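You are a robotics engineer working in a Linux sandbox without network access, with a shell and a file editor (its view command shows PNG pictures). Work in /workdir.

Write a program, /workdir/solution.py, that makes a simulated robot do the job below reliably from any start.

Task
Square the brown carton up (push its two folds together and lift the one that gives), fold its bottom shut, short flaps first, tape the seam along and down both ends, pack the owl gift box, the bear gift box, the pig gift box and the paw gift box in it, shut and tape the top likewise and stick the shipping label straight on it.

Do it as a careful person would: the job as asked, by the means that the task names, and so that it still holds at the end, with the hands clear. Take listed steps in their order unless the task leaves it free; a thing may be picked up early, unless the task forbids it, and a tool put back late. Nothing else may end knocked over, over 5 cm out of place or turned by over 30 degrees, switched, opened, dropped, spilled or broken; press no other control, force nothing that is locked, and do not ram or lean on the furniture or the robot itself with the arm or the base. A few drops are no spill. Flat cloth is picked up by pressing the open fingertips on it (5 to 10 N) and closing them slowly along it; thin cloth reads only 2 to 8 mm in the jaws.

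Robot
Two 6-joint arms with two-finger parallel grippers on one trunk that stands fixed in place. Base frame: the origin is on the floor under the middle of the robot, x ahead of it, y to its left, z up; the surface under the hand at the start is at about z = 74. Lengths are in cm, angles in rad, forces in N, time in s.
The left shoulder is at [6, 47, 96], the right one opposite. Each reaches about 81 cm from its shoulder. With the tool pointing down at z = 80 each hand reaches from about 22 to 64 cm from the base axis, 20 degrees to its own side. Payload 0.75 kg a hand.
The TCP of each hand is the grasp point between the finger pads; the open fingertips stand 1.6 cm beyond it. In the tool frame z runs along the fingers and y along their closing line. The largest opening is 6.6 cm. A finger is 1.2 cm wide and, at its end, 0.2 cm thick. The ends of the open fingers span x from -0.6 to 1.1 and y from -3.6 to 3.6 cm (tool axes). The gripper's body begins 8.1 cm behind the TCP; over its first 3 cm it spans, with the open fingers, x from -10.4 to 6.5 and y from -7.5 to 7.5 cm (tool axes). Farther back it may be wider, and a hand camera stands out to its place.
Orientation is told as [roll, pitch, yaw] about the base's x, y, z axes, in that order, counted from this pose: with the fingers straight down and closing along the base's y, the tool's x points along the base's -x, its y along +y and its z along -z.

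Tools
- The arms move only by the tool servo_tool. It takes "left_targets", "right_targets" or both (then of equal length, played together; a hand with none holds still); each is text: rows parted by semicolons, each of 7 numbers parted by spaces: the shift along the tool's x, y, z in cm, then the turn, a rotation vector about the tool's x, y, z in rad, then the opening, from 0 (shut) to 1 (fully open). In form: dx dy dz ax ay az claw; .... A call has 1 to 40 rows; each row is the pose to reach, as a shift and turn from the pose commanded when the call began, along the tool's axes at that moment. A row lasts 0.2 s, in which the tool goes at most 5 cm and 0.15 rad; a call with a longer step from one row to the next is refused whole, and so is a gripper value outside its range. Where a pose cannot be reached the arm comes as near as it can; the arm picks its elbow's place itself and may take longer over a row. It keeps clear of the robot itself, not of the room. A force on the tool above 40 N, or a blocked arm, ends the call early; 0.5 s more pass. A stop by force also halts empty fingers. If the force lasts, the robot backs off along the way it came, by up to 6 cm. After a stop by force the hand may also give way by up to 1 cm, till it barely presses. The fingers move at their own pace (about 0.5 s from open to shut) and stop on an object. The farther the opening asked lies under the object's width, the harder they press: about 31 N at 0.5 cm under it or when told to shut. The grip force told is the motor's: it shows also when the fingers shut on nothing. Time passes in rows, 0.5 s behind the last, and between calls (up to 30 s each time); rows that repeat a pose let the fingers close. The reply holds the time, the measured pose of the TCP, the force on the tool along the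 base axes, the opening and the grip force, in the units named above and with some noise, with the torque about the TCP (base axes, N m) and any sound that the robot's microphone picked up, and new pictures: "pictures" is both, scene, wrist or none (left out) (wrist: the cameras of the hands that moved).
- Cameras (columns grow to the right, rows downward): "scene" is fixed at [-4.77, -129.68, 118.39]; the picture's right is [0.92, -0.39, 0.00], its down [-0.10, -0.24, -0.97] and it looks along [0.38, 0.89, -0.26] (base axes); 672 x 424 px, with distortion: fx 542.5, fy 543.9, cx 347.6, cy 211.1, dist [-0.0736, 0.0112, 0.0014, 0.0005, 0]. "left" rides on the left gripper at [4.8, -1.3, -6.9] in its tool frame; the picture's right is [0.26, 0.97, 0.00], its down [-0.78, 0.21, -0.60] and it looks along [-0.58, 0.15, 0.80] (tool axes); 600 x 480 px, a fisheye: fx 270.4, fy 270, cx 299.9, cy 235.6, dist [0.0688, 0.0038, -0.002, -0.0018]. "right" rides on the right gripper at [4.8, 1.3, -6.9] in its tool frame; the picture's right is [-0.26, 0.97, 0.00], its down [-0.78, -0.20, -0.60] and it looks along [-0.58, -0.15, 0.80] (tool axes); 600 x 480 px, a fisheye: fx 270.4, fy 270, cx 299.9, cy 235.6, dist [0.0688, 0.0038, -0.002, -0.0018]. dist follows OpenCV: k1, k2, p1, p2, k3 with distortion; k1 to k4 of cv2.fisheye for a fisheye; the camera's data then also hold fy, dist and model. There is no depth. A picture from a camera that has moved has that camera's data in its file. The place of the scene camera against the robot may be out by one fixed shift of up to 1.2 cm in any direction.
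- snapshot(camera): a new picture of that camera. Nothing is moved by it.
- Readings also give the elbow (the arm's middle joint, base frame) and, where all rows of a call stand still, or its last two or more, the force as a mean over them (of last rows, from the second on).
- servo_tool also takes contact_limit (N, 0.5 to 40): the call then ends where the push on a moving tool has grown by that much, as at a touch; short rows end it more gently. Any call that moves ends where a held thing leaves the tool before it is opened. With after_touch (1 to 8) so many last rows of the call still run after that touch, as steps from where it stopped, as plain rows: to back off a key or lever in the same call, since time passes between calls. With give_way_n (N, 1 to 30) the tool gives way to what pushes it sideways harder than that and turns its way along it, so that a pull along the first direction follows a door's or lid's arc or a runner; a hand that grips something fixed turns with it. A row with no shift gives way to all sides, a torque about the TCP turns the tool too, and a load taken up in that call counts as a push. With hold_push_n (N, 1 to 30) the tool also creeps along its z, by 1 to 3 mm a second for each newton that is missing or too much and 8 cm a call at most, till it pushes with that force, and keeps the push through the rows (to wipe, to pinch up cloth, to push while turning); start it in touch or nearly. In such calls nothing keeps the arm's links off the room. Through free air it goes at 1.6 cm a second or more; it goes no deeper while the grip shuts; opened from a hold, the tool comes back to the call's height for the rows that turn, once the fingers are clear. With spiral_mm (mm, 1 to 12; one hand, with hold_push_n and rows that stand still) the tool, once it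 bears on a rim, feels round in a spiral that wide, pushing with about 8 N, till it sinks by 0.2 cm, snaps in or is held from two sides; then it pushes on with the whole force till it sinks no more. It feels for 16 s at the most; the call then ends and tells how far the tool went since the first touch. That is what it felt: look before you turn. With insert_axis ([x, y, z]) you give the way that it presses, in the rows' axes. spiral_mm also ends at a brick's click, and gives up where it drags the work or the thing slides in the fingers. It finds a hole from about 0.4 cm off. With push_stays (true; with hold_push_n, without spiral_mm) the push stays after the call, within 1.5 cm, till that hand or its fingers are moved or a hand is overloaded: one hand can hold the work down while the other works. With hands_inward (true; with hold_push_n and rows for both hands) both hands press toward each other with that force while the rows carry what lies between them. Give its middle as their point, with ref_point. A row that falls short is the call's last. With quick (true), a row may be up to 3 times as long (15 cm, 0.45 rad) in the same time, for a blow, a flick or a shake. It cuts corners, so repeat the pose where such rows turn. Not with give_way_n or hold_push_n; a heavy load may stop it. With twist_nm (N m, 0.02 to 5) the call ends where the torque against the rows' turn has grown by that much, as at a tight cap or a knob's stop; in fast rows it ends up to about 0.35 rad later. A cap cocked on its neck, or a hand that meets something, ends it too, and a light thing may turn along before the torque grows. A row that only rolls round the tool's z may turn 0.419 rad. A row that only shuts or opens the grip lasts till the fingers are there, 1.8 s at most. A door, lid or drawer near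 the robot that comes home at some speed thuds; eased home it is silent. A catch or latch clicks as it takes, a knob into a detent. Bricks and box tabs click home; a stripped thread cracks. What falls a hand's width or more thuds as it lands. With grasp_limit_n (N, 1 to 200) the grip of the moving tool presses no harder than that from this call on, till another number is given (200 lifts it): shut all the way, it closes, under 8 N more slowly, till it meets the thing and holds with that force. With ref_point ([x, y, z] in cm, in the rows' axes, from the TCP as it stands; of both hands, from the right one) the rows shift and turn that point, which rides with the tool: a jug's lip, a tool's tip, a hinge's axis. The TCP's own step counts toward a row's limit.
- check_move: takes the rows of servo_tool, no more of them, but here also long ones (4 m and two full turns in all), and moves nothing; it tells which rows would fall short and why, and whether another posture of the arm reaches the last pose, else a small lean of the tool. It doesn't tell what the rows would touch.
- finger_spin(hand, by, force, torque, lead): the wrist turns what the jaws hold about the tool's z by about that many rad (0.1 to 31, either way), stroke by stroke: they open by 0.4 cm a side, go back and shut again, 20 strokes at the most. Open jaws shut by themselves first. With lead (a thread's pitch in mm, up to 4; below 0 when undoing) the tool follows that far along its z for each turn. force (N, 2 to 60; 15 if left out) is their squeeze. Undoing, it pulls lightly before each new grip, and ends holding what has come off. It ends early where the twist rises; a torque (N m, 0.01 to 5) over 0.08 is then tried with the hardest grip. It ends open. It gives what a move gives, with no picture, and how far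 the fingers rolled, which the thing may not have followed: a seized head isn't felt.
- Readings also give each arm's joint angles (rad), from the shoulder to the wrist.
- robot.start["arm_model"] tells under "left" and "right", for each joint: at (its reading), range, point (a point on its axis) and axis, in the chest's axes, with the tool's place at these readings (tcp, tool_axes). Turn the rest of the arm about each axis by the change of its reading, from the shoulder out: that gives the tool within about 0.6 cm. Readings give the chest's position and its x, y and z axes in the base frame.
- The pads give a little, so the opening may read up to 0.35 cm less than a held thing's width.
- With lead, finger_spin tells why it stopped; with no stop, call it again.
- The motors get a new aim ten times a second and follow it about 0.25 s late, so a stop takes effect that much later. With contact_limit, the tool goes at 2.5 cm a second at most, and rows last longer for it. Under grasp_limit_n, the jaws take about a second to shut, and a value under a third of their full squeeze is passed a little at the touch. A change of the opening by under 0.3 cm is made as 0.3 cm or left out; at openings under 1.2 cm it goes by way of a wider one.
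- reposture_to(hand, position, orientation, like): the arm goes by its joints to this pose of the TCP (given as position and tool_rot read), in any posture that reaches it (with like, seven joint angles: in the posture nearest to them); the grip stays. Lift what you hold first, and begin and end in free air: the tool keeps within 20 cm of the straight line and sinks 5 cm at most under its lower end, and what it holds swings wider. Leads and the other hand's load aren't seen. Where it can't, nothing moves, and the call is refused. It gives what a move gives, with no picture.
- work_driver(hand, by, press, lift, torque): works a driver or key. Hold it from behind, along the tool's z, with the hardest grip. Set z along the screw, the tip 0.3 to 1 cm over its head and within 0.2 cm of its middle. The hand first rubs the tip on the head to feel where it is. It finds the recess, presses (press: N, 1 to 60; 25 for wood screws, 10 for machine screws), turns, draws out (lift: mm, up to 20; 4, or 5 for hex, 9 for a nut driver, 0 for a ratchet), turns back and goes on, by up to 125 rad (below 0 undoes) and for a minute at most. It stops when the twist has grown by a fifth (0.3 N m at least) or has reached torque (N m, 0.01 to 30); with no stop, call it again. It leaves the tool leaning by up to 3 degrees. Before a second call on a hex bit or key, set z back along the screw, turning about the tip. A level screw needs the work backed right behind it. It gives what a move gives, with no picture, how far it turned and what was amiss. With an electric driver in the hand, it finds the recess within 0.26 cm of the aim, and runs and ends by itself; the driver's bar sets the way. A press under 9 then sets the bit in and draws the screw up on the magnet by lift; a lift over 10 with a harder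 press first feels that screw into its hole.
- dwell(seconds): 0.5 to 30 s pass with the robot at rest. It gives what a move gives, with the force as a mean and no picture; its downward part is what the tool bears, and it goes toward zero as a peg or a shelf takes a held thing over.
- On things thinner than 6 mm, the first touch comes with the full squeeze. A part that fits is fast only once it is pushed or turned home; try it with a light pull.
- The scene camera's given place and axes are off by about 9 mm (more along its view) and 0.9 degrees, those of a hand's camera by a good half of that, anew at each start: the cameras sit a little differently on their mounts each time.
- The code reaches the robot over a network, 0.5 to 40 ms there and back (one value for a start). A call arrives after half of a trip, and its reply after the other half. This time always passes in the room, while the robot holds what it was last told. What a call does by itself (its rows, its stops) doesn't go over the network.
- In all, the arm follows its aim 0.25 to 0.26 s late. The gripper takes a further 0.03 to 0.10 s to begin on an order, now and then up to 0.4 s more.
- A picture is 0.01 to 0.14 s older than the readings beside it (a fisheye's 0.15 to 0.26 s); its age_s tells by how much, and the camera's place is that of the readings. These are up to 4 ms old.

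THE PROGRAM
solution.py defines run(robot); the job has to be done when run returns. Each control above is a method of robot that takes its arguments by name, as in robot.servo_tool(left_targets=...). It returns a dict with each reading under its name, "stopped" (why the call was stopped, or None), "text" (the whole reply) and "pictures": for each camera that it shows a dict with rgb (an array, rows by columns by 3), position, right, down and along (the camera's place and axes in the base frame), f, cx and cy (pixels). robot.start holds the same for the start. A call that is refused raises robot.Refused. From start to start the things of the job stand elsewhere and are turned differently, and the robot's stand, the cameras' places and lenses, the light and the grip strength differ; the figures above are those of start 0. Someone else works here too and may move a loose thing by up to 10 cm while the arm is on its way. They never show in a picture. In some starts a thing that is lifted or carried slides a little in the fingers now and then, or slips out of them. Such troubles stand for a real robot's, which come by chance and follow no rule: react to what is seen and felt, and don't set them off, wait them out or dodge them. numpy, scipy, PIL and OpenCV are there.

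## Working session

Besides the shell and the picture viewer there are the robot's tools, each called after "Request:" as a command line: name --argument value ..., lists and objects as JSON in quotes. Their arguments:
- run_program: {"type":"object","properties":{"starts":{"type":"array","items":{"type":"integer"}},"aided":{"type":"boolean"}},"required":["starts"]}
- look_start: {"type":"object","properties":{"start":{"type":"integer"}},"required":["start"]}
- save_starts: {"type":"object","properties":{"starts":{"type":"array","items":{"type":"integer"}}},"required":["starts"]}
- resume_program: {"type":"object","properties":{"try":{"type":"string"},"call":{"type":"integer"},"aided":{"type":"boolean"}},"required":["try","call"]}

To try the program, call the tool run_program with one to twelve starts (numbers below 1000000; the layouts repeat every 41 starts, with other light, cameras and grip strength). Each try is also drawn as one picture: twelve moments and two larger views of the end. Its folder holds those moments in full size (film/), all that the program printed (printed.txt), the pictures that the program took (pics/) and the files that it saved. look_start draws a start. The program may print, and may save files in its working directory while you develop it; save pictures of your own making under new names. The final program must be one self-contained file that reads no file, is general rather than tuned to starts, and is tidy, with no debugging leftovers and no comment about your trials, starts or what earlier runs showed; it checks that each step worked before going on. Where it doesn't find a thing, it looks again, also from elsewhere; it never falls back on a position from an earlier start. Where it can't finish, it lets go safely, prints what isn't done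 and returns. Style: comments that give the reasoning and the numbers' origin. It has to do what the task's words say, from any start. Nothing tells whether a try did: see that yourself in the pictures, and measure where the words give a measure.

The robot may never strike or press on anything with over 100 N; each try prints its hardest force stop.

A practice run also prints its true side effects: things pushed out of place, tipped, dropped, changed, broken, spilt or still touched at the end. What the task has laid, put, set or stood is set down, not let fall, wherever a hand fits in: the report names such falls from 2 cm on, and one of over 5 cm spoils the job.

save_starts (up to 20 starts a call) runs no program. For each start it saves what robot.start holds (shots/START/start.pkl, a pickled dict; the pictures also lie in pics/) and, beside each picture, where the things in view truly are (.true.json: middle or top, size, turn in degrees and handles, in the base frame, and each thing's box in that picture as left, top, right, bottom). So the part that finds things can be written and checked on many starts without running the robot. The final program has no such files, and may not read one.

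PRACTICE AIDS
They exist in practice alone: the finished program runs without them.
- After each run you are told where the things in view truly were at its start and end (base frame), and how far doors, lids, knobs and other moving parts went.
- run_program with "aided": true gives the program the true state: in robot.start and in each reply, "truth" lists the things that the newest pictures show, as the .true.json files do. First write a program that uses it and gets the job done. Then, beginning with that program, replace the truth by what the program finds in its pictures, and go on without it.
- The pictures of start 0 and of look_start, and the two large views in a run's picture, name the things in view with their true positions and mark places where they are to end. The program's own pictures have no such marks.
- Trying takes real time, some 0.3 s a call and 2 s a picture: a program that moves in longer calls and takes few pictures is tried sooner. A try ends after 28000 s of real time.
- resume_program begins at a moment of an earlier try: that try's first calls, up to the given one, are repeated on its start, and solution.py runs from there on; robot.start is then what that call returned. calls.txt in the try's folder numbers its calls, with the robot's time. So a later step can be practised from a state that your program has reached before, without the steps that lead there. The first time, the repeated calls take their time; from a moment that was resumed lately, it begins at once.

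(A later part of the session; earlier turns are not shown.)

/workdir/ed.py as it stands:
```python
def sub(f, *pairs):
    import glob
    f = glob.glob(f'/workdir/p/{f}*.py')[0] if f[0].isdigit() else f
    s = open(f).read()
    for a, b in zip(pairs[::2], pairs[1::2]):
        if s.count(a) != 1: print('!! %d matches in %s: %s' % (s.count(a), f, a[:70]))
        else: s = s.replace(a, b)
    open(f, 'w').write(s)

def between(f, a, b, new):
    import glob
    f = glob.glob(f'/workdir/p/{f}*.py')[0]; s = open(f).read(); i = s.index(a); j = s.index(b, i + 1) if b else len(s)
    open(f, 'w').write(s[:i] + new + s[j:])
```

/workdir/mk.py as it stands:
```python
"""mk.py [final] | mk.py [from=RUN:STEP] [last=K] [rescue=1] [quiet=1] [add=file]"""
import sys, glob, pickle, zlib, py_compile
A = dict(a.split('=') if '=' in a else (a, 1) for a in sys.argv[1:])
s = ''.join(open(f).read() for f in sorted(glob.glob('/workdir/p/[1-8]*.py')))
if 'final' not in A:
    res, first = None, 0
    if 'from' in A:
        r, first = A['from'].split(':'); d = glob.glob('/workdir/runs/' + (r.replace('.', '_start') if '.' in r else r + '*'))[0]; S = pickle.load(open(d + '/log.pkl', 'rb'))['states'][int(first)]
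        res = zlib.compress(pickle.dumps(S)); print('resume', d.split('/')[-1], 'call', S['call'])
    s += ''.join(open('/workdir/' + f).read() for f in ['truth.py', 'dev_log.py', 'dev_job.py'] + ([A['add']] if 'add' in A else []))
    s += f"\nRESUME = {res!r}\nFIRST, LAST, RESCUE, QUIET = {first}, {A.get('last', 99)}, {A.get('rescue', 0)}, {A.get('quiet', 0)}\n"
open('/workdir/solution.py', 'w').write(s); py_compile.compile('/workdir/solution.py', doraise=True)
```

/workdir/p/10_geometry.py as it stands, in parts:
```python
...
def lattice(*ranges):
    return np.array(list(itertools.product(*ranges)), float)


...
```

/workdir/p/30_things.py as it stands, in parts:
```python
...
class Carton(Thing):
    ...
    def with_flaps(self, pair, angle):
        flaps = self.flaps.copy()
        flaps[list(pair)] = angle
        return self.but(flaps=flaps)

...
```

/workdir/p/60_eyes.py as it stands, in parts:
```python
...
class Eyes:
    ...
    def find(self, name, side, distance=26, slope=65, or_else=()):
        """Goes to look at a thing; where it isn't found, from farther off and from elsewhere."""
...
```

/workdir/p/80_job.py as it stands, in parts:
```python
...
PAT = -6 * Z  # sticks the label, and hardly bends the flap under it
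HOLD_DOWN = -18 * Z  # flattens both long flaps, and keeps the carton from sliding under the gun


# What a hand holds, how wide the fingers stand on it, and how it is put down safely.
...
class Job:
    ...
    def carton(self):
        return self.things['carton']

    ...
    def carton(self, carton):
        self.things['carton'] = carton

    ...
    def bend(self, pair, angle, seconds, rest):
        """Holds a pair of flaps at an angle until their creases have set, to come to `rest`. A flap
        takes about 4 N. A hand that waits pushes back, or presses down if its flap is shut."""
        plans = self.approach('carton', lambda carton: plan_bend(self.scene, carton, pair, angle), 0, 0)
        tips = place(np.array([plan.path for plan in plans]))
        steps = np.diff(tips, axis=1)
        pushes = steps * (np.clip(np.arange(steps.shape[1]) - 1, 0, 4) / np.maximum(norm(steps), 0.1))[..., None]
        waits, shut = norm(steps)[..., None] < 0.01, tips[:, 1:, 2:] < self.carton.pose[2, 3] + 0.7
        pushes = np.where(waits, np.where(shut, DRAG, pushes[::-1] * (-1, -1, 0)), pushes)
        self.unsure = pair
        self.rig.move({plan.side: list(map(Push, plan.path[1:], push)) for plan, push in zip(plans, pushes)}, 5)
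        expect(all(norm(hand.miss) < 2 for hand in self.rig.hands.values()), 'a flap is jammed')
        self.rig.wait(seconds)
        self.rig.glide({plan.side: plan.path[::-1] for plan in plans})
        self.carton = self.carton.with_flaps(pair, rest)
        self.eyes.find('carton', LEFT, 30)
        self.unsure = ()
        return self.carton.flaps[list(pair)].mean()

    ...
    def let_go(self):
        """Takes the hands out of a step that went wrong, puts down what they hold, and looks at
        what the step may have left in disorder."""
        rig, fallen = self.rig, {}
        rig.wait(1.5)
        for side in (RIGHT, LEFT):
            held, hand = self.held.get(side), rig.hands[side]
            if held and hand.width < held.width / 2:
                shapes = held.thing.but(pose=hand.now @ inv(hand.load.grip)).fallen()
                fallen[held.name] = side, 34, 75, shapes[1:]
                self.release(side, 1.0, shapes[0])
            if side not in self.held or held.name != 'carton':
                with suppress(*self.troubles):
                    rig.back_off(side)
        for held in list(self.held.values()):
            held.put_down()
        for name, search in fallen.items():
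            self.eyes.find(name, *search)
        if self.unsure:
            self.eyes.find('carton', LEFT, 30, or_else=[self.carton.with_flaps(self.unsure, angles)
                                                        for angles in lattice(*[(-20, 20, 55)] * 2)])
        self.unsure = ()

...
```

```bash
cd /workdir && cat p/60_eyes.py; cat dry.py
```

```text
# ---- Finding things

# The bounds of each thing's colour less the table's, measured under many lights.
WHITE = (-0.26, 0.0, 0.3), (0.02, 0.22, 9)
PAINTS = {'carton': ((-0.1, -0.9, -1.5), (0.45, -0.09, 1)), 'gun': ((0.42, -0.2, -2), (9, 0.3, 1)),
          'feeder': WHITE, 'label': WHITE,
          'owl': ((-9, 0.0, -2), (-0.27, 0.22, 1)), 'bear': ((-0.2, -9, -1), (0.16, -0.29, 1)),
          'pig': ((0.05, 0.07, -0.6), (0.36, 0.2, 1)), 'paw': ((-0.08, 0.22, -1.2), (0.3, 9, 1))}

# How far off a thing may be: shifts and turns, and for a carton also its skew and its four flaps.
ON_TABLE = vec(1.2, 1.2, 0.03, 0.1, 0.1, 6)
ASKEW = vec(1.2, 1.2, 1, 2.5, 2.5, 6)  # as it seems before the robot is calibrated
STANDING = vec(1.2, 1.2, 0.15, 0.7, 0.7, 5, 3, 12, 12, 12, 12)
LYING = vec(1.5, 2.5, 0.3, 0.2, 0.2, 6, 8, 3, 3, 3, 3)
IN_HAND = vec(0.4, 0.15, 0.4, 1.5, 7, 1.5)
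# How far off the robot may be: a camera on its mount, each joint's zero and the arm's foot; and
# what the joints' play adds to that in any one picture.
MOUNT = {'scene': vec(0.7, 0.7, 1.1, 0.7, 0.7, 0.7), **dict.fromkeys(SIDES, vec(0.3, 0.3, 0.4, 0.4, 0.4, 0.4))}
FAULTS = vec(1.2, 1.2, 1.2, 3, 2, 2, 0.6, 0.6, 0.6)
PLAY = {'scene': vec(0.15, 0.15, 0.15, 0.06, 0.06, 0.06), **dict.fromkeys(SIDES, vec(0.15, 0.15, 0.15, 0.3, 0.3, 0.3))}

Guess = namedtuple('Guess', 'merit thing')  # a merit of 1 is what a right guess usually has


def best_of(*guesses):
    return max(guesses, key=lambda guess: guess.merit)


def shown(view, mask, thing, poses, scale=1.0):
    """For each pose, the share of the thing's painted parts that lies on the mask. What can't be
    seen counts a third."""
    points = np.vstack([apply(part.pose, part.half * lattice(
        *(np.linspace(-0.8, 0.8, int(1.2 + np.sqrt(1.5 * h))) for h in part.half))) for part in thing.painted])
    points = points.mean(0) + scale * (points - points.mean(0))
    return view.sample(np.where(view.clear, mask - 1 / 3, 0), view.project(apply(poses, points))).mean(-1) + 1 / 3


def expected(thing):
    """The thing as it should be, and how far from that it may be."""
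    if not isinstance(thing, Carton):
        return thing, ON_TABLE if thing.upright else ASKEW
    if not thing.upright:
        return thing, LYING
    thing = thing.put_at(thing)
    if thing.flaps[list(LONG)].min() > 80:
        return thing.with_flaps(SHORT + LONG, 90), np.r_[STANDING[:7], np.ones(4)]
    return thing, STANDING


def around(thing, distance, angle):
    x, y, _ = thing.middle[:, None] + np.arange(-distance, distance + 1)
    return x, y, np.arange(-angle, angle + 1, 10)


def colour_matches(view, mask, thing, xs, ys, turns):
    """Poses near patches of the thing's colour, and how well each matches: a patch should fill
    the thing's shape, but not the shape enlarged."""
    middle = thing.middle
    spots = lattice(xs, ys, [middle[2]])
    spots = spots[view.sample(ndimage.maximum_filter(mask, 15), view.project(spots)) > 0.5]
    poses = (at(*spots.T)[:, None] @ rz(turns) @ at(*-middle) @ thing.pose).reshape(-1, 4, 4)
    return poses, np.concatenate([2 * shown(view, mask, thing, some) - shown(view, mask, thing, some, 1.5)
                                  for some in np.array_split(poses, len(poses) // 9000 + 1)])


def likely_poses(poses, scores):
    """The best few that aren't alike."""
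    for _ in range(8):
        if scores.max(initial=0) > 0.5:
            best = poses[scores.argmax()]
            scores[(norm(place(poses) - place(best)) < 5) & (np.abs(wrap(yaw(poses) - yaw(best))) < 19)] = 0
            yield best


class Eyes:
    def __init__(self, rig):
        self.rig, self.scene = rig, rig.scene
        self.mounts = dict.fromkeys(MOUNT, np.zeros(6))
        self.views, self.casts = [], {}

    def view(self, camera):
        picture = self.rig.robot.snapshot(camera=camera)['pictures'][camera]
        view = View(camera, picture, np.vstack([hand.bulk() for hand in self.rig.hands.values()]))
        view.given, view.reading = view.pose, camera in SIDES and self.rig.hands[camera].reading
        view.pose = self.true_camera(view, {})
        return view

    def true_camera(self, view, changes):
        """Where a picture was taken from, by the calibration with these changes."""
        camera = view.camera
        pose = view.given @ from_steps(self.mounts[camera] + changes.get((camera, 'mount'), 0) + changes.get(view, 0))
        if camera not in SIDES:
            return pose
        faults = self.rig.hands[camera].faults + changes.get((camera, 'faults'), 0)
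        return truly(camera, view.reading, faults) @ inv(view.reading) @ pose

    @lru_cache(maxsize=8)
    def mask(self, view, name):
        """The pixels of a thing's colour. A gift box is a white patch with a rim of its own colour;
        that and the label are filled in where they bear print."""
        def painted(paint):
            return (cv2.inRange(view.colour, *PAINTS[paint] + self.casts[view.camera]) > 0) & view.clear

        own, white = painted(name), painted('label')
        mask = np.float32(own)
        if name not in ('carton', 'gun'):
            patches = ndimage.label(ndimage.binary_closing(own | white, iterations=2))[0]
            sizes, owns, whites = (np.bincount(patches.ravel(), np.ravel(part)) for part in (patches > 0, own, white))
            mask[:] = 0
            for patch in np.flatnonzero((sizes > 100) & (owns > 0.04 * sizes) & (whites > 0.1 * sizes)):
                hull = cv2.convexHull(cv2.findNonZero(np.uint8(patches == patch)))
                inside = cv2.fillConvexPoly(0 * mask, hull, 1)
                wider, rim = cv2.dilate(inside, None, iterations=3) > 0, inside > cv2.erode(inside, None, iterations=3)
                gift = max(GIFT_SIZES, key=lambda paint: painted(paint)[wider].sum())
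                if name not in GIFT_SIZES or name == gift and own[rim].mean() > 0.07:
                    mask = np.maximum(mask, inside)
        return cv2.GaussianBlur(mask, (0, 0), 2)

    def tried(self, views, name, thing, doubt, frame=None):
        """How good a guess turns out, by its edges and its colour, and the thing as fitted.

        Each picture's evidence is kept apart, so that it can be taken anew once the others have
        narrowed the search.
        """
        varied = partial(thing.varied, frame=at(*place(thing.pose)) if frame is None else frame)
        evidence, sight, match = {None: (np.diag(doubt ** -2.0), 0 * doubt)}, {}, {}
        for view in views + views * (len(views) > 1):
            evidence.pop(view, None)
            weight, pull = map(sum, zip(*evidence.values()))
            mean, spread, sight[view], match[view] = fit_outline(
                view, lambda values: (view.pose @ from_steps(values[:6]), varied(values[6:])),
                self.scene.blocks(name), np.r_[np.zeros(6), np.linalg.solve(weight, pull)],
                block_diag(np.diag(PLAY[view.camera] ** 2), inv(weight)), self.rig.random)
            if match[view] > 0.35:
                sure = inv(spread[6:, 6:])
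                evidence[view] = sure - weight, sure @ mean[6:] - pull
        thing = varied(np.linalg.solve(*map(sum, zip(*evidence.values()))))
        seen = sum(sight.values())
        agreement = sum(sight[view] * match[view] for view in views) / max(seen, 0.4 + 0.5 * seen)
        colour = max(shown(view, self.mask(view, name), thing, thing.pose) for view in views)
        return Guess(agreement / thing.CLEAR * min(0.7 + 0.5 * colour, 1), thing)

    def checked(self, views, name, thing, doubt):
        """Tries a guess, and for an open carton also what its flaps tell by themselves."""
        guess = self.tried(views, name, thing, doubt)
        other = swung(views, guess.thing, self.scene.blocks(name)) if doubt is STANDING else guess.thing
        return guess if other is guess.thing else best_of(guess, self.tried(views, name, other, doubt))

    def searched(self, view, name, thing, doubt, *grid):
        poses = likely_poses(*colour_matches(view, self.mask(view, name), thing, *grid))
        return best_of(Guess(0, thing), *(self.tried([view], name, thing.but(pose=pose), doubt) for pose in poses))

    def most_backed(self, name, guesses):
        """Two edges in one picture can mislead, so the colours in all the pictures have a say."""
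        masks = {view: self.mask(view, name) for view in self.views}
        return max(guesses, key=lambda guess: guess.merit > 0.55 and guess.merit + sum(
            colour_matches(view, mask, guess.thing, *around(guess.thing, 6, 10))[1].max(initial=1 / 3)
            for view, mask in masks.items()) / 2)

    def glance(self, name, *cameras, or_else=(), within=16):
        """Finds a thing anew from where the cameras are, also if someone has moved it. `or_else`
        are other shapes that it may have, such as the one it had before a step."""
        guises = [expected(thing) for thing in (self.scene.things[name], *or_else)]
        self.rig.wait(0.5)  # pictures are up to 0.3 s old
        views = [self.view(camera) for camera in cameras]
        for view, hand in itertools.product(views, self.rig.hands.values()):
            load = moved(hand.now, hand.load.bulk)
            view.clear &= ~view.covered_by(balls(load[:, :3], load[:, 3] + 0.5))
        guess, *others = (self.checked(views, name, *guise) for guise in guises)
        guess = best_of(guess, *(other._replace(merit=other.merit - 0.06) for other in others))
        for (thing, doubt), view in itertools.product(guises, views):
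            if guess.merit < thing.SURE:
                alone = best_of(self.tried([view], name, thing, doubt),
                                self.searched(view, name, thing, doubt, *around(thing, within, thing.PERIOD / 2)))
                guess = best_of(guess, self.checked(views, name, alone.thing, doubt))
                if view is views[0]:  # from the others it may be hidden by something foreign
                    guess = best_of(guess, alone._replace(merit=alone.merit - 0.15))
        if guess.merit > 0.7:
            self.scene.things[name] = guess.thing
        return guess.merit > 0.7

    def aim(self, side, target, distance, slope, azimuth=None):
        plan = plan_look(self.scene, self.rig.hands[side], self.rig.hands[OTHER[side]].bulk(),
                         target, distance, slope, azimuth)
        if plan.room > 0.5:
            self.rig.travel(side, plan.path[0], 1.0)
        return plan.choice.azimuth

    def find(self, name, side, distance=26, slope=65, or_else=()):
        """Goes to look at a thing; where it isn't found, from farther off and from elsewhere."""
        target = self.scene.things[name].middle
        self.rig.rest(OTHER[side])
        azimuth = None
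        for farther, turn in ((0, 50), (8, -100), (12, 50), (16, 0)):
            azimuth = self.aim(side, target, distance + farther, slope, azimuth) + turn
            if self.glance(name, side, 'scene', or_else=or_else, within=18 + farther):
                return self.scene.things[name]
        raise Trouble(f'the {name} is not found')

    def grip_on(self, side, name, thing, *cameras):
        """Sees how a thing sits in the fingers. Returns the hand's pose in the thing's frame."""
        self.rig.wait(0.5)
        hand, views = self.rig.hands[side], [self.view(camera) for camera in cameras]
        pads, guess = hand.now @ inv(PAD), Guess(0.6, thing.but(pose=hand.now @ inv(hand.load.grip)))
        for swivel in (0, -12, 12, -24, 24, -36, 36):
            if guess.merit < 0.85:
                held = thing.but(pose=pads @ ry(swivel) @ PAD @ inv(hand.load.grip))
                guess = best_of(guess, self.tried(views, name, held, IN_HAND, pads))
        hand.hold(thing, inv(guess.thing.pose) @ hand.now)
        return hand.load.grip

    def sees_paint(self, name, side):
        """Whether a thing's colour is still where it was."""
        self.rig.wait(0.5)
        view, thing = self.view(side), self.scene.things[name]
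        return shown(view, self.mask(view, name), thing, thing.pose) > 0.55

    def sees_tape(self, side, end):
        """The taped share of the way from 3 cm down that end well onto the seam. Tape makes the blue
        0.4 to 0.6 weaker than it is 5.5 cm to either side, except farther off, where it glares."""
        pose = self.scene.things['carton'].pose
        self.rig.rest(OTHER[side])
        self.aim(side, place(pose @ at(8 * end)), 24, 45, yaw(pose) + 90 + 90 * end)
        self.glance('carton', side, 'scene')
        line = vec(*((LENGTH + BOARD, 0, z) for z in (-3, -1.5)), *((x, 0, 0) for x in (10, 8, 6)))
        points = line * (end, 1, 1) + np.outer((-1, 1, -5.5, 5.5), Y)[:, None]
        view = self.view(side)
        pixels = view.project(apply(self.scene.things['carton'].pose, points))
        blue, clear = view.sample(view.colour[..., 1], pixels), view.sample(view.clear, pixels).min(0) > 0.9
        return np.mean((blue[:2].mean(0) < blue[2:].mean(0) - 0.15) | ~clear)

    def survey(self):
        """Finds the things, and calibrates the robot by seeing them from many postures."""
        shapes = {'carton': Flat(at(z=TABLE)), 'gun': Gun(at(z=TABLE + Gun.HEIGHT)),
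                  'feeder': Feeder(at(z=TABLE + Feeder.HEIGHT)),
                  **{name: Gift(at(z=TABLE + size[2] / 2), size) for name, size in GIFT_SIZES.items()}}
        self.views = [self.view(camera) for camera in (LEFT, RIGHT, 'scene')]
        looks = map(self.look_down, lattice((40, 52, 30), (36, 18, -2, -26, -55), [TABLE]))
        first = self.views[:2] + list(itertools.islice(looks, 5))
        self.find_casts()
        guesses = {name: [] for name in shapes}
        for count, view in enumerate(itertools.chain(first, looks), 1):
            for name, shape in shapes.items():
                turns = np.arange(0, shape.PERIOD, 10) - shape.PERIOD / 2
                guesses[name].append(self.searched(view, name, shape, ON_TABLE, range(20, 72), range(-85, 45), turns))
            if count >= len(first):
                best = {name: self.most_backed(name, guesses[name]) for name in shapes}
                missing = [name for name, guess in best.items() if guess.merit < 0.95 - count / 60]
                if not missing:
                    break
        expect(not missing, 'not found: ' + ', '.join(missing))
        self.scene.things.update({name: guess.thing for name, guess in best.items()})
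        map_table(self.scene, self.views)
        for side in (RIGHT, LEFT):
            self.rig.rest(OTHER[side])
            for pose in plan_tour(self.scene, side, self.rig.hands[OTHER[side]].bulk(), self.rig.random):
                self.rig.travel(side, pose, 1.0)
                self.still_view(side)
        self.calibrate()
        map_table(self.scene, self.views)

    def look_down(self, spot):
        side = RIGHT if spot[1] < 0 else LEFT
        self.rig.rest(OTHER[side])
        self.aim(side, spot, 40, 80)
        return self.still_view(side)

    def find_casts(self):
        """Each camera's colour cast is told by the table. The carton is the yellowest third of it."""
        ground, seen = lattice(range(30, 60), range(-62, 30), [TABLE]), {}
        for view in self.views:
            pixels = view.project(ground)
            seen.setdefault(view.camera, []).extend(
                view.sample(view.colour, pixels)[view.sample(view.clear, pixels) > 0.9])
        for camera, colours in seen.items():
            self.casts[camera] = np.median(sorted(colours, key=lambda c: c[1])[len(colours) // 3:], 0)

    def still_view(self, side):
        self.rig.wait(0.5)
        self.views.append(self.view(side))
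        return self.views[-1]

    def calibrate(self):
        """Finds each thing in each picture by itself, and then the faults that make all pictures
        agree best. Outlines that stay far off count less and less."""
        things, sights = self.scene.things, {}
        for view, (name, thing) in itertools.product(self.views, things.items()):
            merit, thing = self.searched(view, name, thing, ASKEW, *around(thing, 6, 10))
            if merit > 0.65:
                sights.setdefault(view, {})[name] = Sight(view, view.pose, thing, self.scene.blocks(name))
        doubts = {**dict.fromkeys(things, ON_TABLE * (4, 4, 1, 1, 1, 2)),
                  **{(camera, 'mount'): doubt for camera, doubt in MOUNT.items()},
                  **{(side, 'faults'): FAULTS for side in SIDES},
                  **{view: PLAY[view.camera] for view in self.views}}
        spreads = np.concatenate(list(doubts.values()))
        index = dict(zip(doubts, np.split(np.arange(len(spreads)), np.cumsum(list(map(len, doubts.values()))))))

        def changes(values):
            return {key: (spreads * values)[i] for key, i in index.items()}

        def fitted(name, changed):
            return things[name].varied(changed[name], at(*place(things[name].pose)))

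        def misfits(view, changed):
            pose = self.true_camera(view, changed)
            return np.concatenate([sight.shifts(pose, fitted(name, changed)) for name, sight in sights[view].items()])

        values = 0 * spreads
        for pixels in (60, 20, 8, 4, 3):
            weight, pull = np.eye(len(values)), -values
            for view, seen in sights.items():
                keys = index.keys() & {view, (view.camera, 'mount'), (view.camera, 'faults'), *seen}
                basis = np.eye(len(values))[np.concatenate([index[key] for key in keys])]
                off = misfits(view, changes(values))
                levers = slopes(lambda step: misfits(view, changes(values + step @ basis)), 0 * basis[:, 0]) @ basis
                trust = np.concatenate([sight.weights for sight in seen.values()]) / (1 + (off / pixels) ** 2) ** 2 / 2
                weight, pull = weight + levers.T * trust @ levers, pull - levers.T * trust @ off
            values = values + np.linalg.solve(weight, pull)
        changed = changes(values)
        things.update({name: fitted(name, changed) for name in things})
        for view in self.views:
            view.pose = self.true_camera(view, changed)
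        for camera in MOUNT:
            self.mounts[camera] = self.mounts[camera] + changed[camera, 'mount']
        for side, hand in self.rig.hands.items():
            hand.correct(changed[side, 'faults'])


"""dry.py START: the job on an ideal robot with ideal eyes"""
exec(open('/workdir/d2.py').read())
import traceback
def one(n):
    S, sc = start_scene(n); sc.things['gun'] = Gun(at(42, -52, 76.9) @ rz(8)) if n in (21, 24, 33) else sc.things['gun']; out = []
    class Fake:
        Refused = KeyError; start = S; t = 0
        T = {s: Hand(s, S).now @ inv(TIP) for s in SIDES}; c = dict.fromkeys(SIDES, 1.)
        def reply(s, stopped=None):
            r = dict(stopped=stopped)
            for a in SIDES: r.update({a + '_position': place(s.T[a]), a + '_tool_rot': Rotation.from_matrix((s.T[a] @ DOWN)[:3, :3]).as_euler('xyz'), a + '_width': s.c[a] * 6.6})
            f = sys._getframe()
            while f:
                w = {'take_gift': 5.1, 'pinch': .25, 'take_gun': 2, 'take_label': .04}.get(f.f_code.co_name); f = f.f_back
                if w: s.w = w
            for a in SIDES: r[a + '_width'] = r[a + '_width'] or getattr(s, 'w', 0)
            return r
        def dwell(s, seconds): s.t += seconds; return s.reply()
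        def servo_tool(s, **kw):
            for a in SIDES:
                if a + '_targets' not in kw: continue
                rows = np.array([r.split() for r in kw[a + '_targets'].split(';')], float); T0 = s.T[a]
                for r in rows:
                    T = T0 @ from_steps(np.r_[r[:3], np.degrees(r[3:6])]); assert near(T, s.T[a], 5, 8.59), apart(T, s.T[a])
                    dq = np.abs(posture(a, T @ TIP)[0] - posture(a, s.T[a] @ TIP)[0])
                    if dq.max() > 22: out.append(f'jump {a} q{dq.argmax() + 1} {dq.max():.0f}')
                    s.T[a], s.c[a] = T, r[6]
                    if 'contact_limit' in kw and (T @ TIP)[2, 3] < TABLE: return s.reply('as much as was asked')
            s.t += .2 * len(rows) + .5; return s.reply()
    robot = Fake(); job = Job(robot)
    def survey(): job.things.update(sc.things); job.scene.edge, job.scene.bare = sc.edge, sc.bare
    job.eyes.survey = survey; job.eyes.glance = lambda *a, **k: True; job.eyes.grip_on = lambda side, *c, **k: job.rig.hands[side].load.grip; job.eyes.sees_paint = lambda *a: False; job.eyes.sees_tape = job.eyes.still_view = lambda *a: True
    exec(open('/workdir/dry_more.py').read(), globals(), locals())
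    ap = job.reach
    def approach(*a, **k):
        ps = ap(*a, **k); out.extend(tell(p, 0) for p in ps if p.room < LIM and 'finger-0x16x18' not in tell(p, 0)); return ps
    job.reach = approach; t = time.time()
    for k, (title, step) in enumerate(job.steps(), 1):
        pickle.dump(dict(things={k: freeze(v) for k, v in job.things.items()}, map=(job.scene.edge, job.scene.bare), job={a: freeze(getattr(job, a)) for a in ('folding', 'taping', 'packing', 'packer', 'needed')}), open(f'/workdir/tmp/dry{n}_{k}.pkl', 'wb'))
        if k > UPTO: break
        try: step()
        except Trouble as e: out.append(f'TROUBLE {k} {e} < ' + ' '.join(f.name for f in traceback.extract_tb(e.__traceback__)[1:-1])); break
        except Exception: out.append(traceback.format_exc()[-500:]); break
    return f'{n}{job.packer[0]}{"F" * (job.folding is not job.taping)} cpu{time.time() - t:.0f}: ' + ', '.join(dict.fromkeys(out))
UPTO = int(sys.argv[3]) if len(sys.argv) > 3 else 99
LIM = float(sys.argv[2]) if len(sys.argv) > 2 else 0
from multiprocessing import Pool
for o in Pool(2).imap(one, eval(sys.argv[1])): print(o, flush=True)
```

```bash
cd /workdir && cat > tmp/e.py <<'EOF'
from ed import *
sub('80', """        self.eyes.find('carton', LEFT, 30)
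        self.unsure = ()
        return""", """        self.eyes.find('carton', *FLAP_LOOK)
        self.unsure = ()
        return""",
"""            self.eyes.find('carton', LEFT, 30, or_else=[self.carton.with_flaps(self.unsure, angles)
                                                        for angles in lattice(*[(-20, 20, 55)] * 2)])
""", """            self.eyes.find('carton', *FLAP_LOOK, [self.carton.with_flaps(self.unsure, angles)
                                                  for angles in lattice(*[(-20, 20, 55)] * 2)])
""",
"""from sliding under the gun
""", """from sliding under the gun
FLAP_LOOK = LEFT, 38, 60  # from this far and at this slope, both long flaps are wholly in view
""")
EOF
PYTHONPATH=. python3 tmp/e.py; awk 'length>120{print FILENAME": "FNR}' p/*; cat dry_more.py; export OMP_NUM_THREADS=1 OPENBLAS_NUM_THREADS=1; time python3 dry.py "[34,35,19,29]" 0.0
```

```text
def _press(side, pose, force, within=2, rig=job.rig):
    rig.move({side: [Push(pose, force)]}); return pose
job.rig.press = _press

def _expect(c, why, e=globals().setdefault('expect0', expect)): e(c or any(w in why for w in ('slipped off', 'a finger met', 'does not open', 'label is not in')), why)
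globals()['expect'] = _expect
globals()['STIFFNESS'] = np.full(6, 1e6)
34lF cpu109: 
35l cpu113: 
19l cpu92: 
29lF cpu108: 
real	3m41.846s
user	6m54.105s
sys	0m1.949s
```

```bash
cd /workdir && cat t.sh o.sh; cat dev_job.py | head -80; grep -h "Could not\|Not done" runs/108*/printed.txt | cut -c1-150 | sort | uniq -c | sort -rn | head -20; python3 mk.py last=6; df -h . | tail -1
```

```text
#!/bin/bash
# t.sh RUN: troubles of each try
cd /workdir; for d in runs/$1_*; do echo "--- $d $(grep '== ' $d/out.txt | tail -1)"; grep "TROUBLE\|LET GO\|Error" $d/out.txt | sed 's/; the commanded pose is now the measured one//; s/(the readings are from after the stop)//; s/:[0-9]*//g; s/TROUBLE //' | cut -c1-${2:-140} | head -${3:-7}; done
#!/bin/bash
cd /workdir; cat $(ls -dt runs/* | head -1)/out.txt


# ======== DEV: truth comparison, resume ========
DEV.n = 0
class Proxy:
    def __init__(s, robot): s.robot, s.start, s.Refused = robot, robot.start, robot.Refused
    def __getattr__(s, k):
        def call(**kw):
            r = getattr(s.robot, k)(**kw); DEV.n += 1
            if k == 'snapshot': note(r)
            return r
        return call
def truth_of(name, guess, age=1.0):
    T = {k: v for k, v in DEV.T.items() if v['t'] > DEV.t - age}
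    try: return true_thing(T, 'flat' if isinstance(guess, Flat) else name, guess)
    except Exception as e: say('truth?', repr(e))
def off(th, tr):
    if tr is None: return '(no truth) at', np.r_[place(th.pose), yaw(th.pose)]
    per = 90 if isinstance(th, Gift) and th.half[0] == th.half[1] else th.PERIOD
    r = ['err', np.r_[place(th.pose) - place(tr.pose), wrap(yaw(th.pose) - yaw(tr.pose), per)]]
    if isinstance(th, Carton): r += [np.r_[th.skew - tr.skew, th.flaps - tr.flaps].round().astype(int), 'true', np.r_[place(tr.pose), yaw(tr.pose)], np.r_[tr.skew, tr.flaps].round().astype(int)]
    return r
_view, _tried, _glance, _grip_on, _survey, _approach, _grip, _press = Eyes.view, Eyes.tried, Eyes.glance, Eyes.grip_on, Eyes.survey, Job.reach, Rig.grip, Rig.press
def view(self, camera):
    v = _view(self, camera); v.arms = np.vstack([h.bulk() for h in self.rig.hands.values()]); v.crc = zlib.crc32(np.ascontiguousarray(v.rgb).tobytes()); DEV.views = getattr(DEV, 'views', [])[-5:] + [v]; return v
def tried(self, *a, **k):
    g = _tried(self, *a, **k); DEV.merits = getattr(DEV, 'merits', []) + [g.merit]; DEV.tried = (getattr(DEV, 'tried', []) + [g.thing])[-len(DEV.merits):]; return g
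def record(self, kind, name, cameras, before, after, **more):
    tr = truth_of(name, after)
    DEV.looks.append(dict(kind=kind, name=name, t=DEV.t, before=freeze(before), after=freeze(after), true=freeze(tr), views=[(v.camera, v.crc, v.pose) for v in DEV.views[-len(cameras):]],
        arms=np.vstack([h.bulk() for h in self.rig.hands.values()]), others=[tuple(b) for b in self.scene.blocks(name)], casts=self.casts, **more))
    return tr
def glance(self, name, *cameras, **k):
    before, DEV.merits = self.scene.things[name], []
    ok = _glance(self, name, *cameras, **k); th = self.scene.things[name]
    tr = record(self, 'glance', name, cameras, before, th, or_else=[freeze(x) for x in k.get('or_else', ())])
    bad = tr is not None and (not ok or apart(th.pose, tr.pose)[0] > .7 or isinstance(th, Carton) and np.abs(np.r_[th.flaps - tr.flaps, 3 * (th.skew - tr.skew)]).max() > 11)
    if bad or not ok or not QUIET or isinstance(th, Carton) and (not near(before.pose, th.pose, 1.5, 4) or np.abs(before.flaps - th.flaps).max() > 8):
        say('#%d' % (len(DEV.looks) - 1), 'BAD' if bad else 'see' if ok else 'MISS', name, ''.join(c[0] for c in cameras), max([m for m, t in zip(DEV.merits, DEV.tried) if t is th] or DEV.merits[:1]), *off(th, tr))
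    if bad and RESCUE: self.scene.things[name] = tr; return True
    return ok
def grip_on(self, side, name, thing, *cameras, **k):
    grip = self.rig.hands[side].load.grip; DEV.merits = []; g = _grip_on(self, side, name, thing, *cameras, **k); tip = self.rig.hands[side].now; th = thing.but(pose=tip @ inv(g))
    tr = record(self, 'grip', name, cameras, thing.but(pose=tip @ inv(grip)), th, tip=tip)
    if name == 'gun' or not QUIET or not near(g, grip, .5, 4) or max(DEV.merits) < .7:
        say('#%d grip' % (len(DEV.looks) - 1), name, max(DEV.merits), to_steps(inv(g) @ grip), *(('roller err', place(th.pose @ at(*Gun.ROLLER)) - place(tr.pose @ at(*Gun.ROLLER))) if tr and name == 'gun' else ()))
    return g
def survey(self):
    _survey(self)
    say('faults', *[h.faults for h in self.rig.hands.values()]); say(*[x for k, th in self.scene.things.items() for x in (k, off(th, truth_of(k, th, 999))[1])])
_calibrate = Eyes.calibrate
def calibrate(self):
    DEV.states['cal'] = dict(things={k: freeze(v) for k, v in self.scene.things.items()}, views=[(v.camera, v.crc, v.reading, v.arms) for v in self.views], T=DEV.T, casts=self.casts); _calibrate(self)
Eyes.calibrate = calibrate
def approach(self, *a, **k):
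    plans = _approach(self, *a, **k)
    for p in plans:
        if p.room < (.5 if QUIET else 1): say('  ', tell(p))
    return plans
def grip(self, side, claw, *a):
    w = _grip(self, side, claw, *a)
    if claw == 0 and not QUIET: say('  width', w, 'miss', self.hands[side].miss)
    return w
def press(self, side, pose, *a):
    f = _press(self, side, pose, *a)
    if not QUIET or apart(f, pose)[0] > .6: say('  press', side, place(f) - place(pose))
    return f
Eyes.view, Eyes.tried, Eyes.glance, Eyes.grip_on, Eyes.survey, Job.reach, Rig.grip, Rig.press = view, tried, glance, grip_on, survey, approach, grip, press
def freeze(x): return (type(x).__name__, {k: v for k, v in vars(x).items() if k != 'parts'}) if isinstance(x, Thing) else x
def thaw(x):
    if not isinstance(x, tuple): return x
    if x[0] == 'Gift': return Gift(x[1]['pose'], 2 * x[1]['half'])
    t = object.__new__(globals()[x[0]]); vars(t).update(x[1]); return t
KEPT = ('folding', 'taping', 'packing', 'packer', 'needed')
def save(job):
    return dict(call=DEV.n, t=DEV.t, things={k: freeze(v) for k, v in job.things.items()}, map=(job.scene.edge, job.scene.bare), eyes=(dict(job.eyes.mounts), job.eyes.casts), job={k: freeze(getattr(job, k)) for k in KEPT},
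        hands={s: {k: v for k, v in vars(h).items() if k != 'load'} for s, h in job.rig.hands.items()})
def restore(job, S):
    DEV.n = S['call']; job.things.update({k: thaw(v) for k, v in S['things'].items()}); job.scene.edge, job.scene.bare = S['map']; job.eyes.mounts, job.eyes.casts = S['eyes']
    for k, v in S['job'].items(): setattr(job, k, thaw(v))
      6 Could not tape the bottom: a pose is out of the right arm's reach
      3 Not done: tape the bottom; turn it over; open its top; pack the owl gift box; pack the pig gift box; pack the paw gift box; pack the bear gift box; fo
      2 Could not tape the bottom: the tape has not stuck all along
      2 Could not make room: the pig box is not under the hand
      1 Could not tape the bottom: stopped in row 4 (right hand): the arm was blocked; the commanded pose is now the measured one
      1 Could not tape the bottom: left hand out of reach, approached as far as the arm can
      1 Could not put the gun back: right hand out of reach, approached as far as the arm can
      1 Could not pack the pig gift box: the pig box is not under the hand
      1 Could not pack the pig gift box: stopped in row 8 (left hand): the held thing left the tool; the commanded pose is now the measured one
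      1 Could not make room: the bear box is not under the hand
      1 Could not fold the short bottom flaps: there is no room for the hands at the carton
      1 Could not fold the short bottom flaps: stopped in row 22 (right hand): the force on the tool passed its limit at 42 N (the readings are from after the
      1 Could not fold the long top flaps: the long flaps spring open
      1 Could not fold the long bottom flaps: a flap is jammed
/dev/vda        252G  3.8G   78G   5% /
```

Request:
run_program --starts '[75,111,68,79]' --aided true

```text
start 75: the program ran to its end; ended at 729 s after 309 calls; force stops 0; side effects: none; picture: runs/113_start75/film.png
truly, at the start (base frame, cm): brown carton middle [41.6, -28.7, 74.2], turned -105.0 degrees; owl gift box middle [39.9, 6.5, 76.1], turned -14.0 degrees; brown carton inside top [37.3, -27.6, 82.3], turned -105.0 degrees; bear gift box middle [27.9, 12.7, 75.6], turned -168.0 degrees; pig gift box middle [34.7, -6.2, 75.7], turned -81.0 degrees; paw gift box middle [25.6, -9.5, 75.4], turned -159.0 degrees; shipping label middle [53.8, -4.6, 81.5], turned -117.0 degrees; brown carton back bottom flap middle [28.6, -41.8, 75.1], turned to 0.0 degrees (shut 90.0, open 0.0); brown carton back wall middle [37.5, -44.2, 75.1], turned to 178.0 degrees (shut 90.0, open 0.0); brown carton right bottom flap middle [28.2, -44.8, 74.5], turned to -0.0 degrees (shut 90.0, open 0.0); brown carton right wall middle [36.7, -47.1, 74.5], turned to 2.0 degrees (shut 90.0, open 0.0); brown carton back top flap middle [46.3, -46.5, 75.1], turned to 0.0 degrees (shut 90.0, open 0.0); brown carton front bottom flap middle [32.7, -26.4, 74.2], turned to 0.0 degrees (shut 90.0, open 0.0); brown carton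 right top flap middle [45.1, -49.3, 74.5], turned to -0.0 degrees (shut 90.0, open 0.0); brown carton left bottom flap middle [33.9, -23.5, 74.8], turned to 0.0 degrees (shut 90.0, open 0.0); brown carton left wall middle [42.3, -25.8, 74.8], turned to 2.0 degrees (shut 90.0, open 0.0)
truly, at the end (base frame, cm): brown carton middle [42.4, -8.2, 87.1], turned 136.0 degrees; owl gift box middle [52.4, 18.1, 76.1], turned -100.0 degrees; bear gift box middle [26.3, 24.1, 75.6], turned -140.0 degrees; pig gift box middle [36.2, 26.0, 75.7], turned -159.0 degrees; paw gift box middle [46.2, 26.1, 75.4], turned 121.0 degrees; shipping label middle [53.8, -4.6, 81.5], turned -118.0 degrees; brown carton back bottom flap middle [32.9, -17.3, 94.6], turned to 53.4 degrees (shut 90.0, open 0.0); brown carton left bottom flap middle [41.8, -18.8, 91.6], turned to 92.7 degrees (shut 90.0, open 0.0); brown carton back wall middle [30.6, -19.6, 87.1], turned to 92.2 degrees (shut 90.0, open 0.0); brown carton left wall middle [44.6, -21.7, 87.1], turned to 87.8 degrees (shut 90.0, open 0.0); brown carton front bottom flap middle [40.2, -10.6, 94.6], turned to 53.4 degrees (shut 90.0, open 0.0); little owl middle [26.5, 36.0, 75.9], turned -90.0 degrees; picket fence middle [34.5, 37.5, 75.9], turned -90.0 degrees; brown carton right bottom flap middle [31.3, -9.1, 91.6], turned to 92.9 degrees (shut 90.0, open 0.0); picket fence middle [42.0, 36.0, 75.9], turned -90.0 degrees; brown carton back top flap middle [30.7, -19.5, 78.0], turned to 1.4 degrees (shut 90.0, open 0.0)
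truly, parts that move: brown carton back bottom flap turns from 90 (shut) to 0 (open) degrees: 0 at the start, -31.5 to 90.4 on the way, 53.4 at the end; brown carton back wall turns from 90 (shut) to 0 (open) degrees: 178 at the start, 45 to 178 on the way, 92.2 at the end; brown carton right bottom flap turns from 90 (shut) to 0 (open) degrees: -0 at the start, -0 to 152.7 on the way, 92.9 at the end; brown carton right wall turns from 90 (shut) to 0 (open) degrees: 2 at the start, 2 to 135 on the way, 87.8 at the end; brown carton back top flap turns from 90 (shut) to 0 (open) degrees: 0 at the start, -4.1 to 1.9 on the way, 1.4 at the end; brown carton front bottom flap turns from 90 (shut) to 0 (open) degrees: 0 at the start, -47.3 to 90.4 on the way, 53.4 at the end; brown carton right top flap turns from 90 (shut) to 0 (open) degrees: -0 at the start, -0 to -0 on the way, -0 at the end; brown carton left bottom flap turns from 90 (shut) to 0 (open) degrees: 0 at the start, 0 to 152.4 on the way, 92.7 at the end
Could not make room: the owl box is not under the hand
Done.

start 111: the program ran to its end; ended at 719 s after 305 calls; force stops 0; side effects: none; picture: runs/113_start111/film.png
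truly, at the start (base frame, cm): owl gift box middle [45.0, 12.1, 76.1], turned 97.0 degrees; brown carton inside top [46.3, -18.4, 82.3], turned -91.0 degrees; bear gift box middle [33.8, 18.9, 75.6], turned 46.0 degrees; pig gift box middle [44.3, -0.7, 75.7], turned -83.0 degrees; paw gift box middle [35.7, -1.0, 75.4], turned -113.0 degrees; shipping label middle [55.1, 4.2, 81.5], turned -76.0 degrees; brown carton front bottom flap middle [41.6, -18.3, 74.2], turned to 0.0 degrees (shut 90.0, open 0.0); brown carton left bottom flap middle [42.1, -15.3, 74.8], turned to 0.0 degrees (shut 90.0, open 0.0); brown carton back bottom flap middle [41.4, -34.3, 75.1], turned to 0.0 degrees (shut 90.0, open 0.0); brown carton right bottom flap middle [41.8, -37.3, 74.5], turned to -0.0 degrees (shut 90.0, open 0.0); brown carton left wall middle [50.8, -15.4, 74.8], turned to 2.0 degrees (shut 90.0, open 0.0); brown carton back wall middle [50.5, -34.4, 75.1], turned to 178.0 degrees (shut 90.0, open 0.0); brown carton right wall middle [50.5, -37.5, 74.5], turned to 2.0 degrees (shut 90.0, open 0.0); brown carton left top flap middle [59.6, -15.5, 74.8], turned to 0.0 degrees (shut 90.0, open 0.0); brown carton front top flap middle [59.9, -18.6, 74.2], turned to 0.0 degrees (shut 90.0, open 0.0); brown carton back top flap middle [59.7, -34.5, 75.1], turned to 0.0 degrees (shut 90.0, open 0.0)
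truly, at the end (base frame, cm): brown carton middle [42.6, -2.9, 87.1], turned 142.0 degrees; owl gift box middle [53.9, 24.3, 76.1], turned 101.0 degrees; bear gift box middle [62.0, 30.4, 75.6], turned 0.0 degrees; pig gift box middle [51.8, 34.3, 75.7], turned -160.0 degrees; paw gift box middle [34.1, 30.2, 75.4], turned -50.0 degrees; shipping label middle [55.1, 4.2, 81.5], turned -76.0 degrees; brown carton back bottom flap middle [33.9, -12.8, 94.6], turned to 53.3 degrees (shut 90.0, open 0.0); brown carton back wall middle [31.9, -15.4, 87.1], turned to 92.4 degrees (shut 90.0, open 0.0); brown carton left bottom flap middle [42.9, -13.4, 91.8], turned to 90.5 degrees (shut 90.0, open 0.0); little owl middle [36.5, 46.0, 75.9], turned -90.0 degrees; brown carton left wall middle [46.0, -16.1, 87.1], turned to 87.6 degrees (shut 90.0, open 0.0); brown carton front bottom flap middle [40.5, -5.5, 94.6], turned to 53.3 degrees (shut 90.0, open 0.0); picket fence middle [44.5, 47.5, 75.9], turned -90.0 degrees; brown carton right bottom flap middle [31.6, -4.9, 91.7], turned to 91.1 degrees (shut 90.0, open 0.0); brown carton back top flap middle [32.0, -15.3, 78.0], turned to 1.6 degrees (shut 90.0, open 0.0); picket fence middle [52.0, 46.0, 75.9], turned -90.0 degrees
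truly, parts that move: brown carton front bottom flap turns from 90 (shut) to 0 (open) degrees: 0 at the start, -43.7 to 90.3 on the way, 53.3 at the end; brown carton left bottom flap turns from 90 (shut) to 0 (open) degrees: 0 at the start, 0 to 149 on the way, 90.5 at the end; brown carton back bottom flap turns from 90 (shut) to 0 (open) degrees: 0 at the start, -37 to 90.3 on the way, 53.3 at the end; brown carton right bottom flap turns from 90 (shut) to 0 (open) degrees: -0 at the start, -0 to 150.1 on the way, 91.1 at the end; brown carton left wall turns from 90 (shut) to 0 (open) degrees: 2 at the start, 2 to 135 on the way, 87.6 at the end; brown carton back wall turns from 90 (shut) to 0 (open) degrees: 178 at the start, 45 to 178 on the way, 92.4 at the end; brown carton right wall turns from 90 (shut) to 0 (open) degrees: 2 at the start, 2 to 135 on the way, 87.6 at the end; brown carton left top flap turns from 90 (shut) to 0 (open) degrees: 0 at the start, 0 to 0 on the way, 0 at the end
Could not make room: the bear box is not under the hand
Done.

start 68: the program ran to its end; ended at 1074 s after 465 calls; force stops 2, the hardest at 47 N; side effects: none; picture: runs/113_start68/film.png
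truly, at the start (base frame, cm): brown carton middle [41.6, -9.3, 74.2], turned -90.0 degrees; owl gift box middle [44.1, 17.6, 76.1], turned -79.0 degrees; brown carton inside top [37.1, -9.2, 82.3], turned -90.0 degrees; bear gift box middle [33.9, 24.2, 75.6], turned -177.0 degrees; pig gift box middle [44.3, 7.2, 75.7], turned 15.0 degrees; paw gift box middle [35.2, 15.5, 75.4], turned 32.0 degrees; shipping label middle [55.5, 12.1, 81.5], turned -96.0 degrees; label feeder middle [58.1, 11.8, 77.7], turned -96.0 degrees; brown carton left wall middle [41.6, -6.2, 74.8], turned to 2.0 degrees (shut 90.0, open 0.0); brown carton left bottom flap middle [32.9, -6.2, 74.8], turned to 0.0 degrees (shut 90.0, open 0.0); brown carton front bottom flap middle [32.5, -9.2, 74.2], turned to 0.0 degrees (shut 90.0, open 0.0); brown carton left top flap middle [50.4, -6.3, 74.8], turned to 0.0 degrees (shut 90.0, open 0.0); brown carton front top flap middle [50.7, -9.3, 74.2], turned to 0.0 degrees (shut 90.0, open 0.0); brown carton back bottom flap middle [32.3, -25.2, 75.1], turned to 0.0 degrees (shut 90.0, open 0.0); brown carton right bottom flap middle [32.7, -28.2, 74.5], turned to -0.0 degrees (shut 90.0, open 0.0); brown carton back wall middle [41.5, -25.2, 75.1], turned to 178.0 degrees (shut 90.0, open 0.0)
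truly, at the end (base frame, cm): brown carton middle [35.0, 0.0, 87.1], turned -176.0 degrees; owl gift box middle [52.4, 28.5, 76.1], turned -80.0 degrees; brown carton inside top [35.5, -8.2, 91.6], turned -176.0 degrees; bear gift box middle [62.1, 30.0, 75.6], turned -140.0 degrees; pig gift box middle [42.1, 36.1, 75.7], turned 20.0 degrees; shipping label middle [55.5, 12.1, 81.5], turned -97.0 degrees; brown carton back bottom flap middle [29.2, -16.5, 96.0], turned to -18.1 degrees (shut 90.0, open 0.0); brown carton back wall middle [29.1, -15.2, 87.1], turned to 115.3 degrees (shut 90.0, open 0.0); brown carton right bottom flap middle [21.1, -8.4, 95.9], turned to 2.5 degrees (shut 90.0, open 0.0); brown carton left bottom flap middle [41.7, -6.4, 95.5], turned to 23.1 degrees (shut 90.0, open 0.0); brown carton back top flap middle [29.2, -15.8, 78.0], turned to -8.7 degrees (shut 90.0, open 0.0); brown carton right wall middle [20.9, -8.3, 87.1], turned to 64.7 degrees (shut 90.0, open 0.0); brown carton front bottom flap middle [34.8, 2.3, 95.6], turned to -34.1 degrees (shut 90.0, open 0.0); brown carton left wall middle [43.2, -7.0, 87.1], turned to 64.7 degrees (shut 90.0, open 0.0); red tape gun middle [47.8, -53.4, 76.9], turned 0.0 degrees; brown carton right top flap middle [20.9, -8.2, 78.4], turned to -0.1 degrees (shut 90.0, open 0.0)
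truly, parts that move: brown carton left wall turns from 90 (shut) to 0 (open) degrees: 2 at the start, 2 to 135 on the way, 64.7 at the end; brown carton left bottom flap turns from 90 (shut) to 0 (open) degrees: 0 at the start, 0 to 45.4 on the way, 23.1 at the end; brown carton front bottom flap turns from 90 (shut) to 0 (open) degrees: 0 at the start, -62.1 to 1.2 on the way, -34.1 at the end; brown carton left top flap turns from 90 (shut) to 0 (open) degrees: 0 at the start, 0 to 14.2 on the way, 7 at the end; brown carton front top flap turns from 90 (shut) to 0 (open) degrees: 0 at the start, -12 to 1.4 on the way, -0.8 at the end; brown carton back bottom flap turns from 90 (shut) to 0 (open) degrees: 0 at the start, -34.9 to 0 on the way, -18.1 at the end; brown carton right bottom flap turns from 90 (shut) to 0 (open) degrees: -0 at the start, -0 to 8.3 on the way, 2.5 at the end; brown carton back wall turns from 90 (shut) to 0 (open) degrees: 178 at the start, 45 to 178 on the way, 115.3 at the end
Could not make room: the paw box is not under the hand
Could not fold the short bottom flaps: stopped in row 25 (left hand): the force on the tool passed its limit at 40 N (the readings are from after the stop); the commanded pose is now the measured one
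Could not fold the short bottom flaps: a flap is jammed
Could not fold the short bottom flaps: a flap is jammed
Could not fold the short bottom flaps: a flap is jammed
Could not fold the short bottom flaps: a flap is jammed
Could not fold the short bottom flaps: stopped in row 8 (right hand): the force on the tool passed its limit at 47 N (the readings are from after the stop); the commanded pose is now the measured one
Not done: fold the short bottom flaps; fold the long bottom flaps

start 79: the program ran to its end; ended at 798 s after 342 calls; force stops 2, the hardest at 46 N; side effects: none; picture: runs/113_start79/film.png
truly, at the start (base frame, cm): brown carton middle [43.9, -25.3, 74.2], turned -66.0 degrees; owl gift box middle [35.9, 6.4, 76.1], turned 92.0 degrees; brown carton inside top [39.8, -27.1, 82.3], turned -66.0 degrees; bear gift box middle [37.4, 18.9, 75.6], turned -31.0 degrees; pig gift box middle [45.7, -6.9, 75.7], turned 44.0 degrees; paw gift box middle [43.7, 5.3, 75.4], turned 110.0 degrees; shipping label middle [60.1, 3.2, 81.5], turned -108.0 degrees; brown carton left bottom flap middle [34.7, -26.2, 74.8], turned to 0.0 degrees (shut 90.0, open 0.0); brown carton front bottom flap middle [35.6, -29.1, 74.2], turned to 0.0 degrees (shut 90.0, open 0.0); brown carton left wall middle [42.6, -22.6, 74.8], turned to 2.0 degrees (shut 90.0, open 0.0); brown carton back bottom flap middle [42.2, -43.6, 75.1], turned to 0.0 degrees (shut 90.0, open 0.0); brown carton back wall middle [50.5, -39.9, 75.1], turned to 178.0 degrees (shut 90.0, open 0.0); brown carton right bottom flap middle [43.8, -46.2, 74.5], turned to -0.0 degrees (shut 90.0, open 0.0); brown carton left top flap middle [50.6, -18.9, 74.8], turned to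 0.0 degrees (shut 90.0, open 0.0); brown carton front top flap middle [52.2, -21.5, 74.2], turned to 0.0 degrees (shut 90.0, open 0.0); label feeder middle [62.5, 2.3, 77.7], turned -108.0 degrees
truly, at the end (base frame, cm): brown carton middle [42.1, -3.0, 87.1], turned 141.0 degrees; owl gift box middle [60.2, 18.7, 76.1], turned 101.0 degrees; bear gift box middle [62.2, 38.3, 75.6], turned -40.0 degrees; pig gift box middle [54.2, 26.6, 75.7], turned 31.0 degrees; paw gift box middle [42.6, 30.2, 75.4], turned -70.0 degrees; shipping label middle [60.1, 3.2, 81.5], turned -108.0 degrees; brown carton back bottom flap middle [33.3, -12.7, 94.6], turned to 53.4 degrees (shut 90.0, open 0.0); brown carton back wall middle [31.2, -15.2, 87.1], turned to 92.4 degrees (shut 90.0, open 0.0); brown carton left bottom flap middle [42.2, -13.5, 91.7], turned to 91.7 degrees (shut 90.0, open 0.0); little owl middle [36.5, 41.0, 75.9], turned -90.0 degrees; brown carton left wall middle [45.3, -16.2, 87.1], turned to 87.6 degrees (shut 90.0, open 0.0); picket fence middle [44.5, 42.5, 75.9], turned -90.0 degrees; brown carton front bottom flap middle [40.0, -5.5, 94.6], turned to 53.3 degrees (shut 90.0, open 0.0); brown carton right bottom flap middle [31.0, -4.7, 91.6], turned to 92.5 degrees (shut 90.0, open 0.0); brown carton back top flap middle [31.2, -15.2, 78.0], turned to 1.0 degrees (shut 90.0, open 0.0); brown carton left top flap middle [45.3, -16.2, 78.4], turned to -0.1 degrees (shut 90.0, open 0.0)
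truly, parts that move: brown carton left bottom flap turns from 90 (shut) to 0 (open) degrees: 0 at the start, 0 to 150.6 on the way, 91.7 at the end; brown carton front bottom flap turns from 90 (shut) to 0 (open) degrees: 0 at the start, -44.3 to 90.3 on the way, 53.3 at the end; brown carton left wall turns from 90 (shut) to 0 (open) degrees: 2 at the start, 2 to 135 on the way, 87.6 at the end; brown carton back bottom flap turns from 90 (shut) to 0 (open) degrees: 0 at the start, -38.7 to 90.4 on the way, 53.4 at the end; brown carton back wall turns from 90 (shut) to 0 (open) degrees: 178 at the start, 45 to 178 on the way, 92.4 at the end; brown carton right bottom flap turns from 90 (shut) to 0 (open) degrees: -0 at the start, -0 to 147.7 on the way, 92.5 at the end; brown carton left top flap turns from 90 (shut) to 0 (open) degrees: 0 at the start, -0.1 to 0 on the way, -0.1 at the end; brown carton front top flap turns from 90 (shut) to 0 (open) degrees: 0 at the start, 0 to 3.4 on the way, 1.8 at the end
Could not fold the short bottom flaps: stopped in row 27 (left hand): the force on the tool passed its limit at 44 N (the readings are from after the stop); the commanded pose is now the measured one
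Could not fold the short bottom flaps: stopped in row 27 (left hand): the arm was blocked; the commanded pose is now the measured one
Could not fold the short bottom flaps: stopped in row 20 (right hand): the force on the tool passed its limit at 46 N (the readings are from after the stop); the commanded pose is now the measured one
Done.
```

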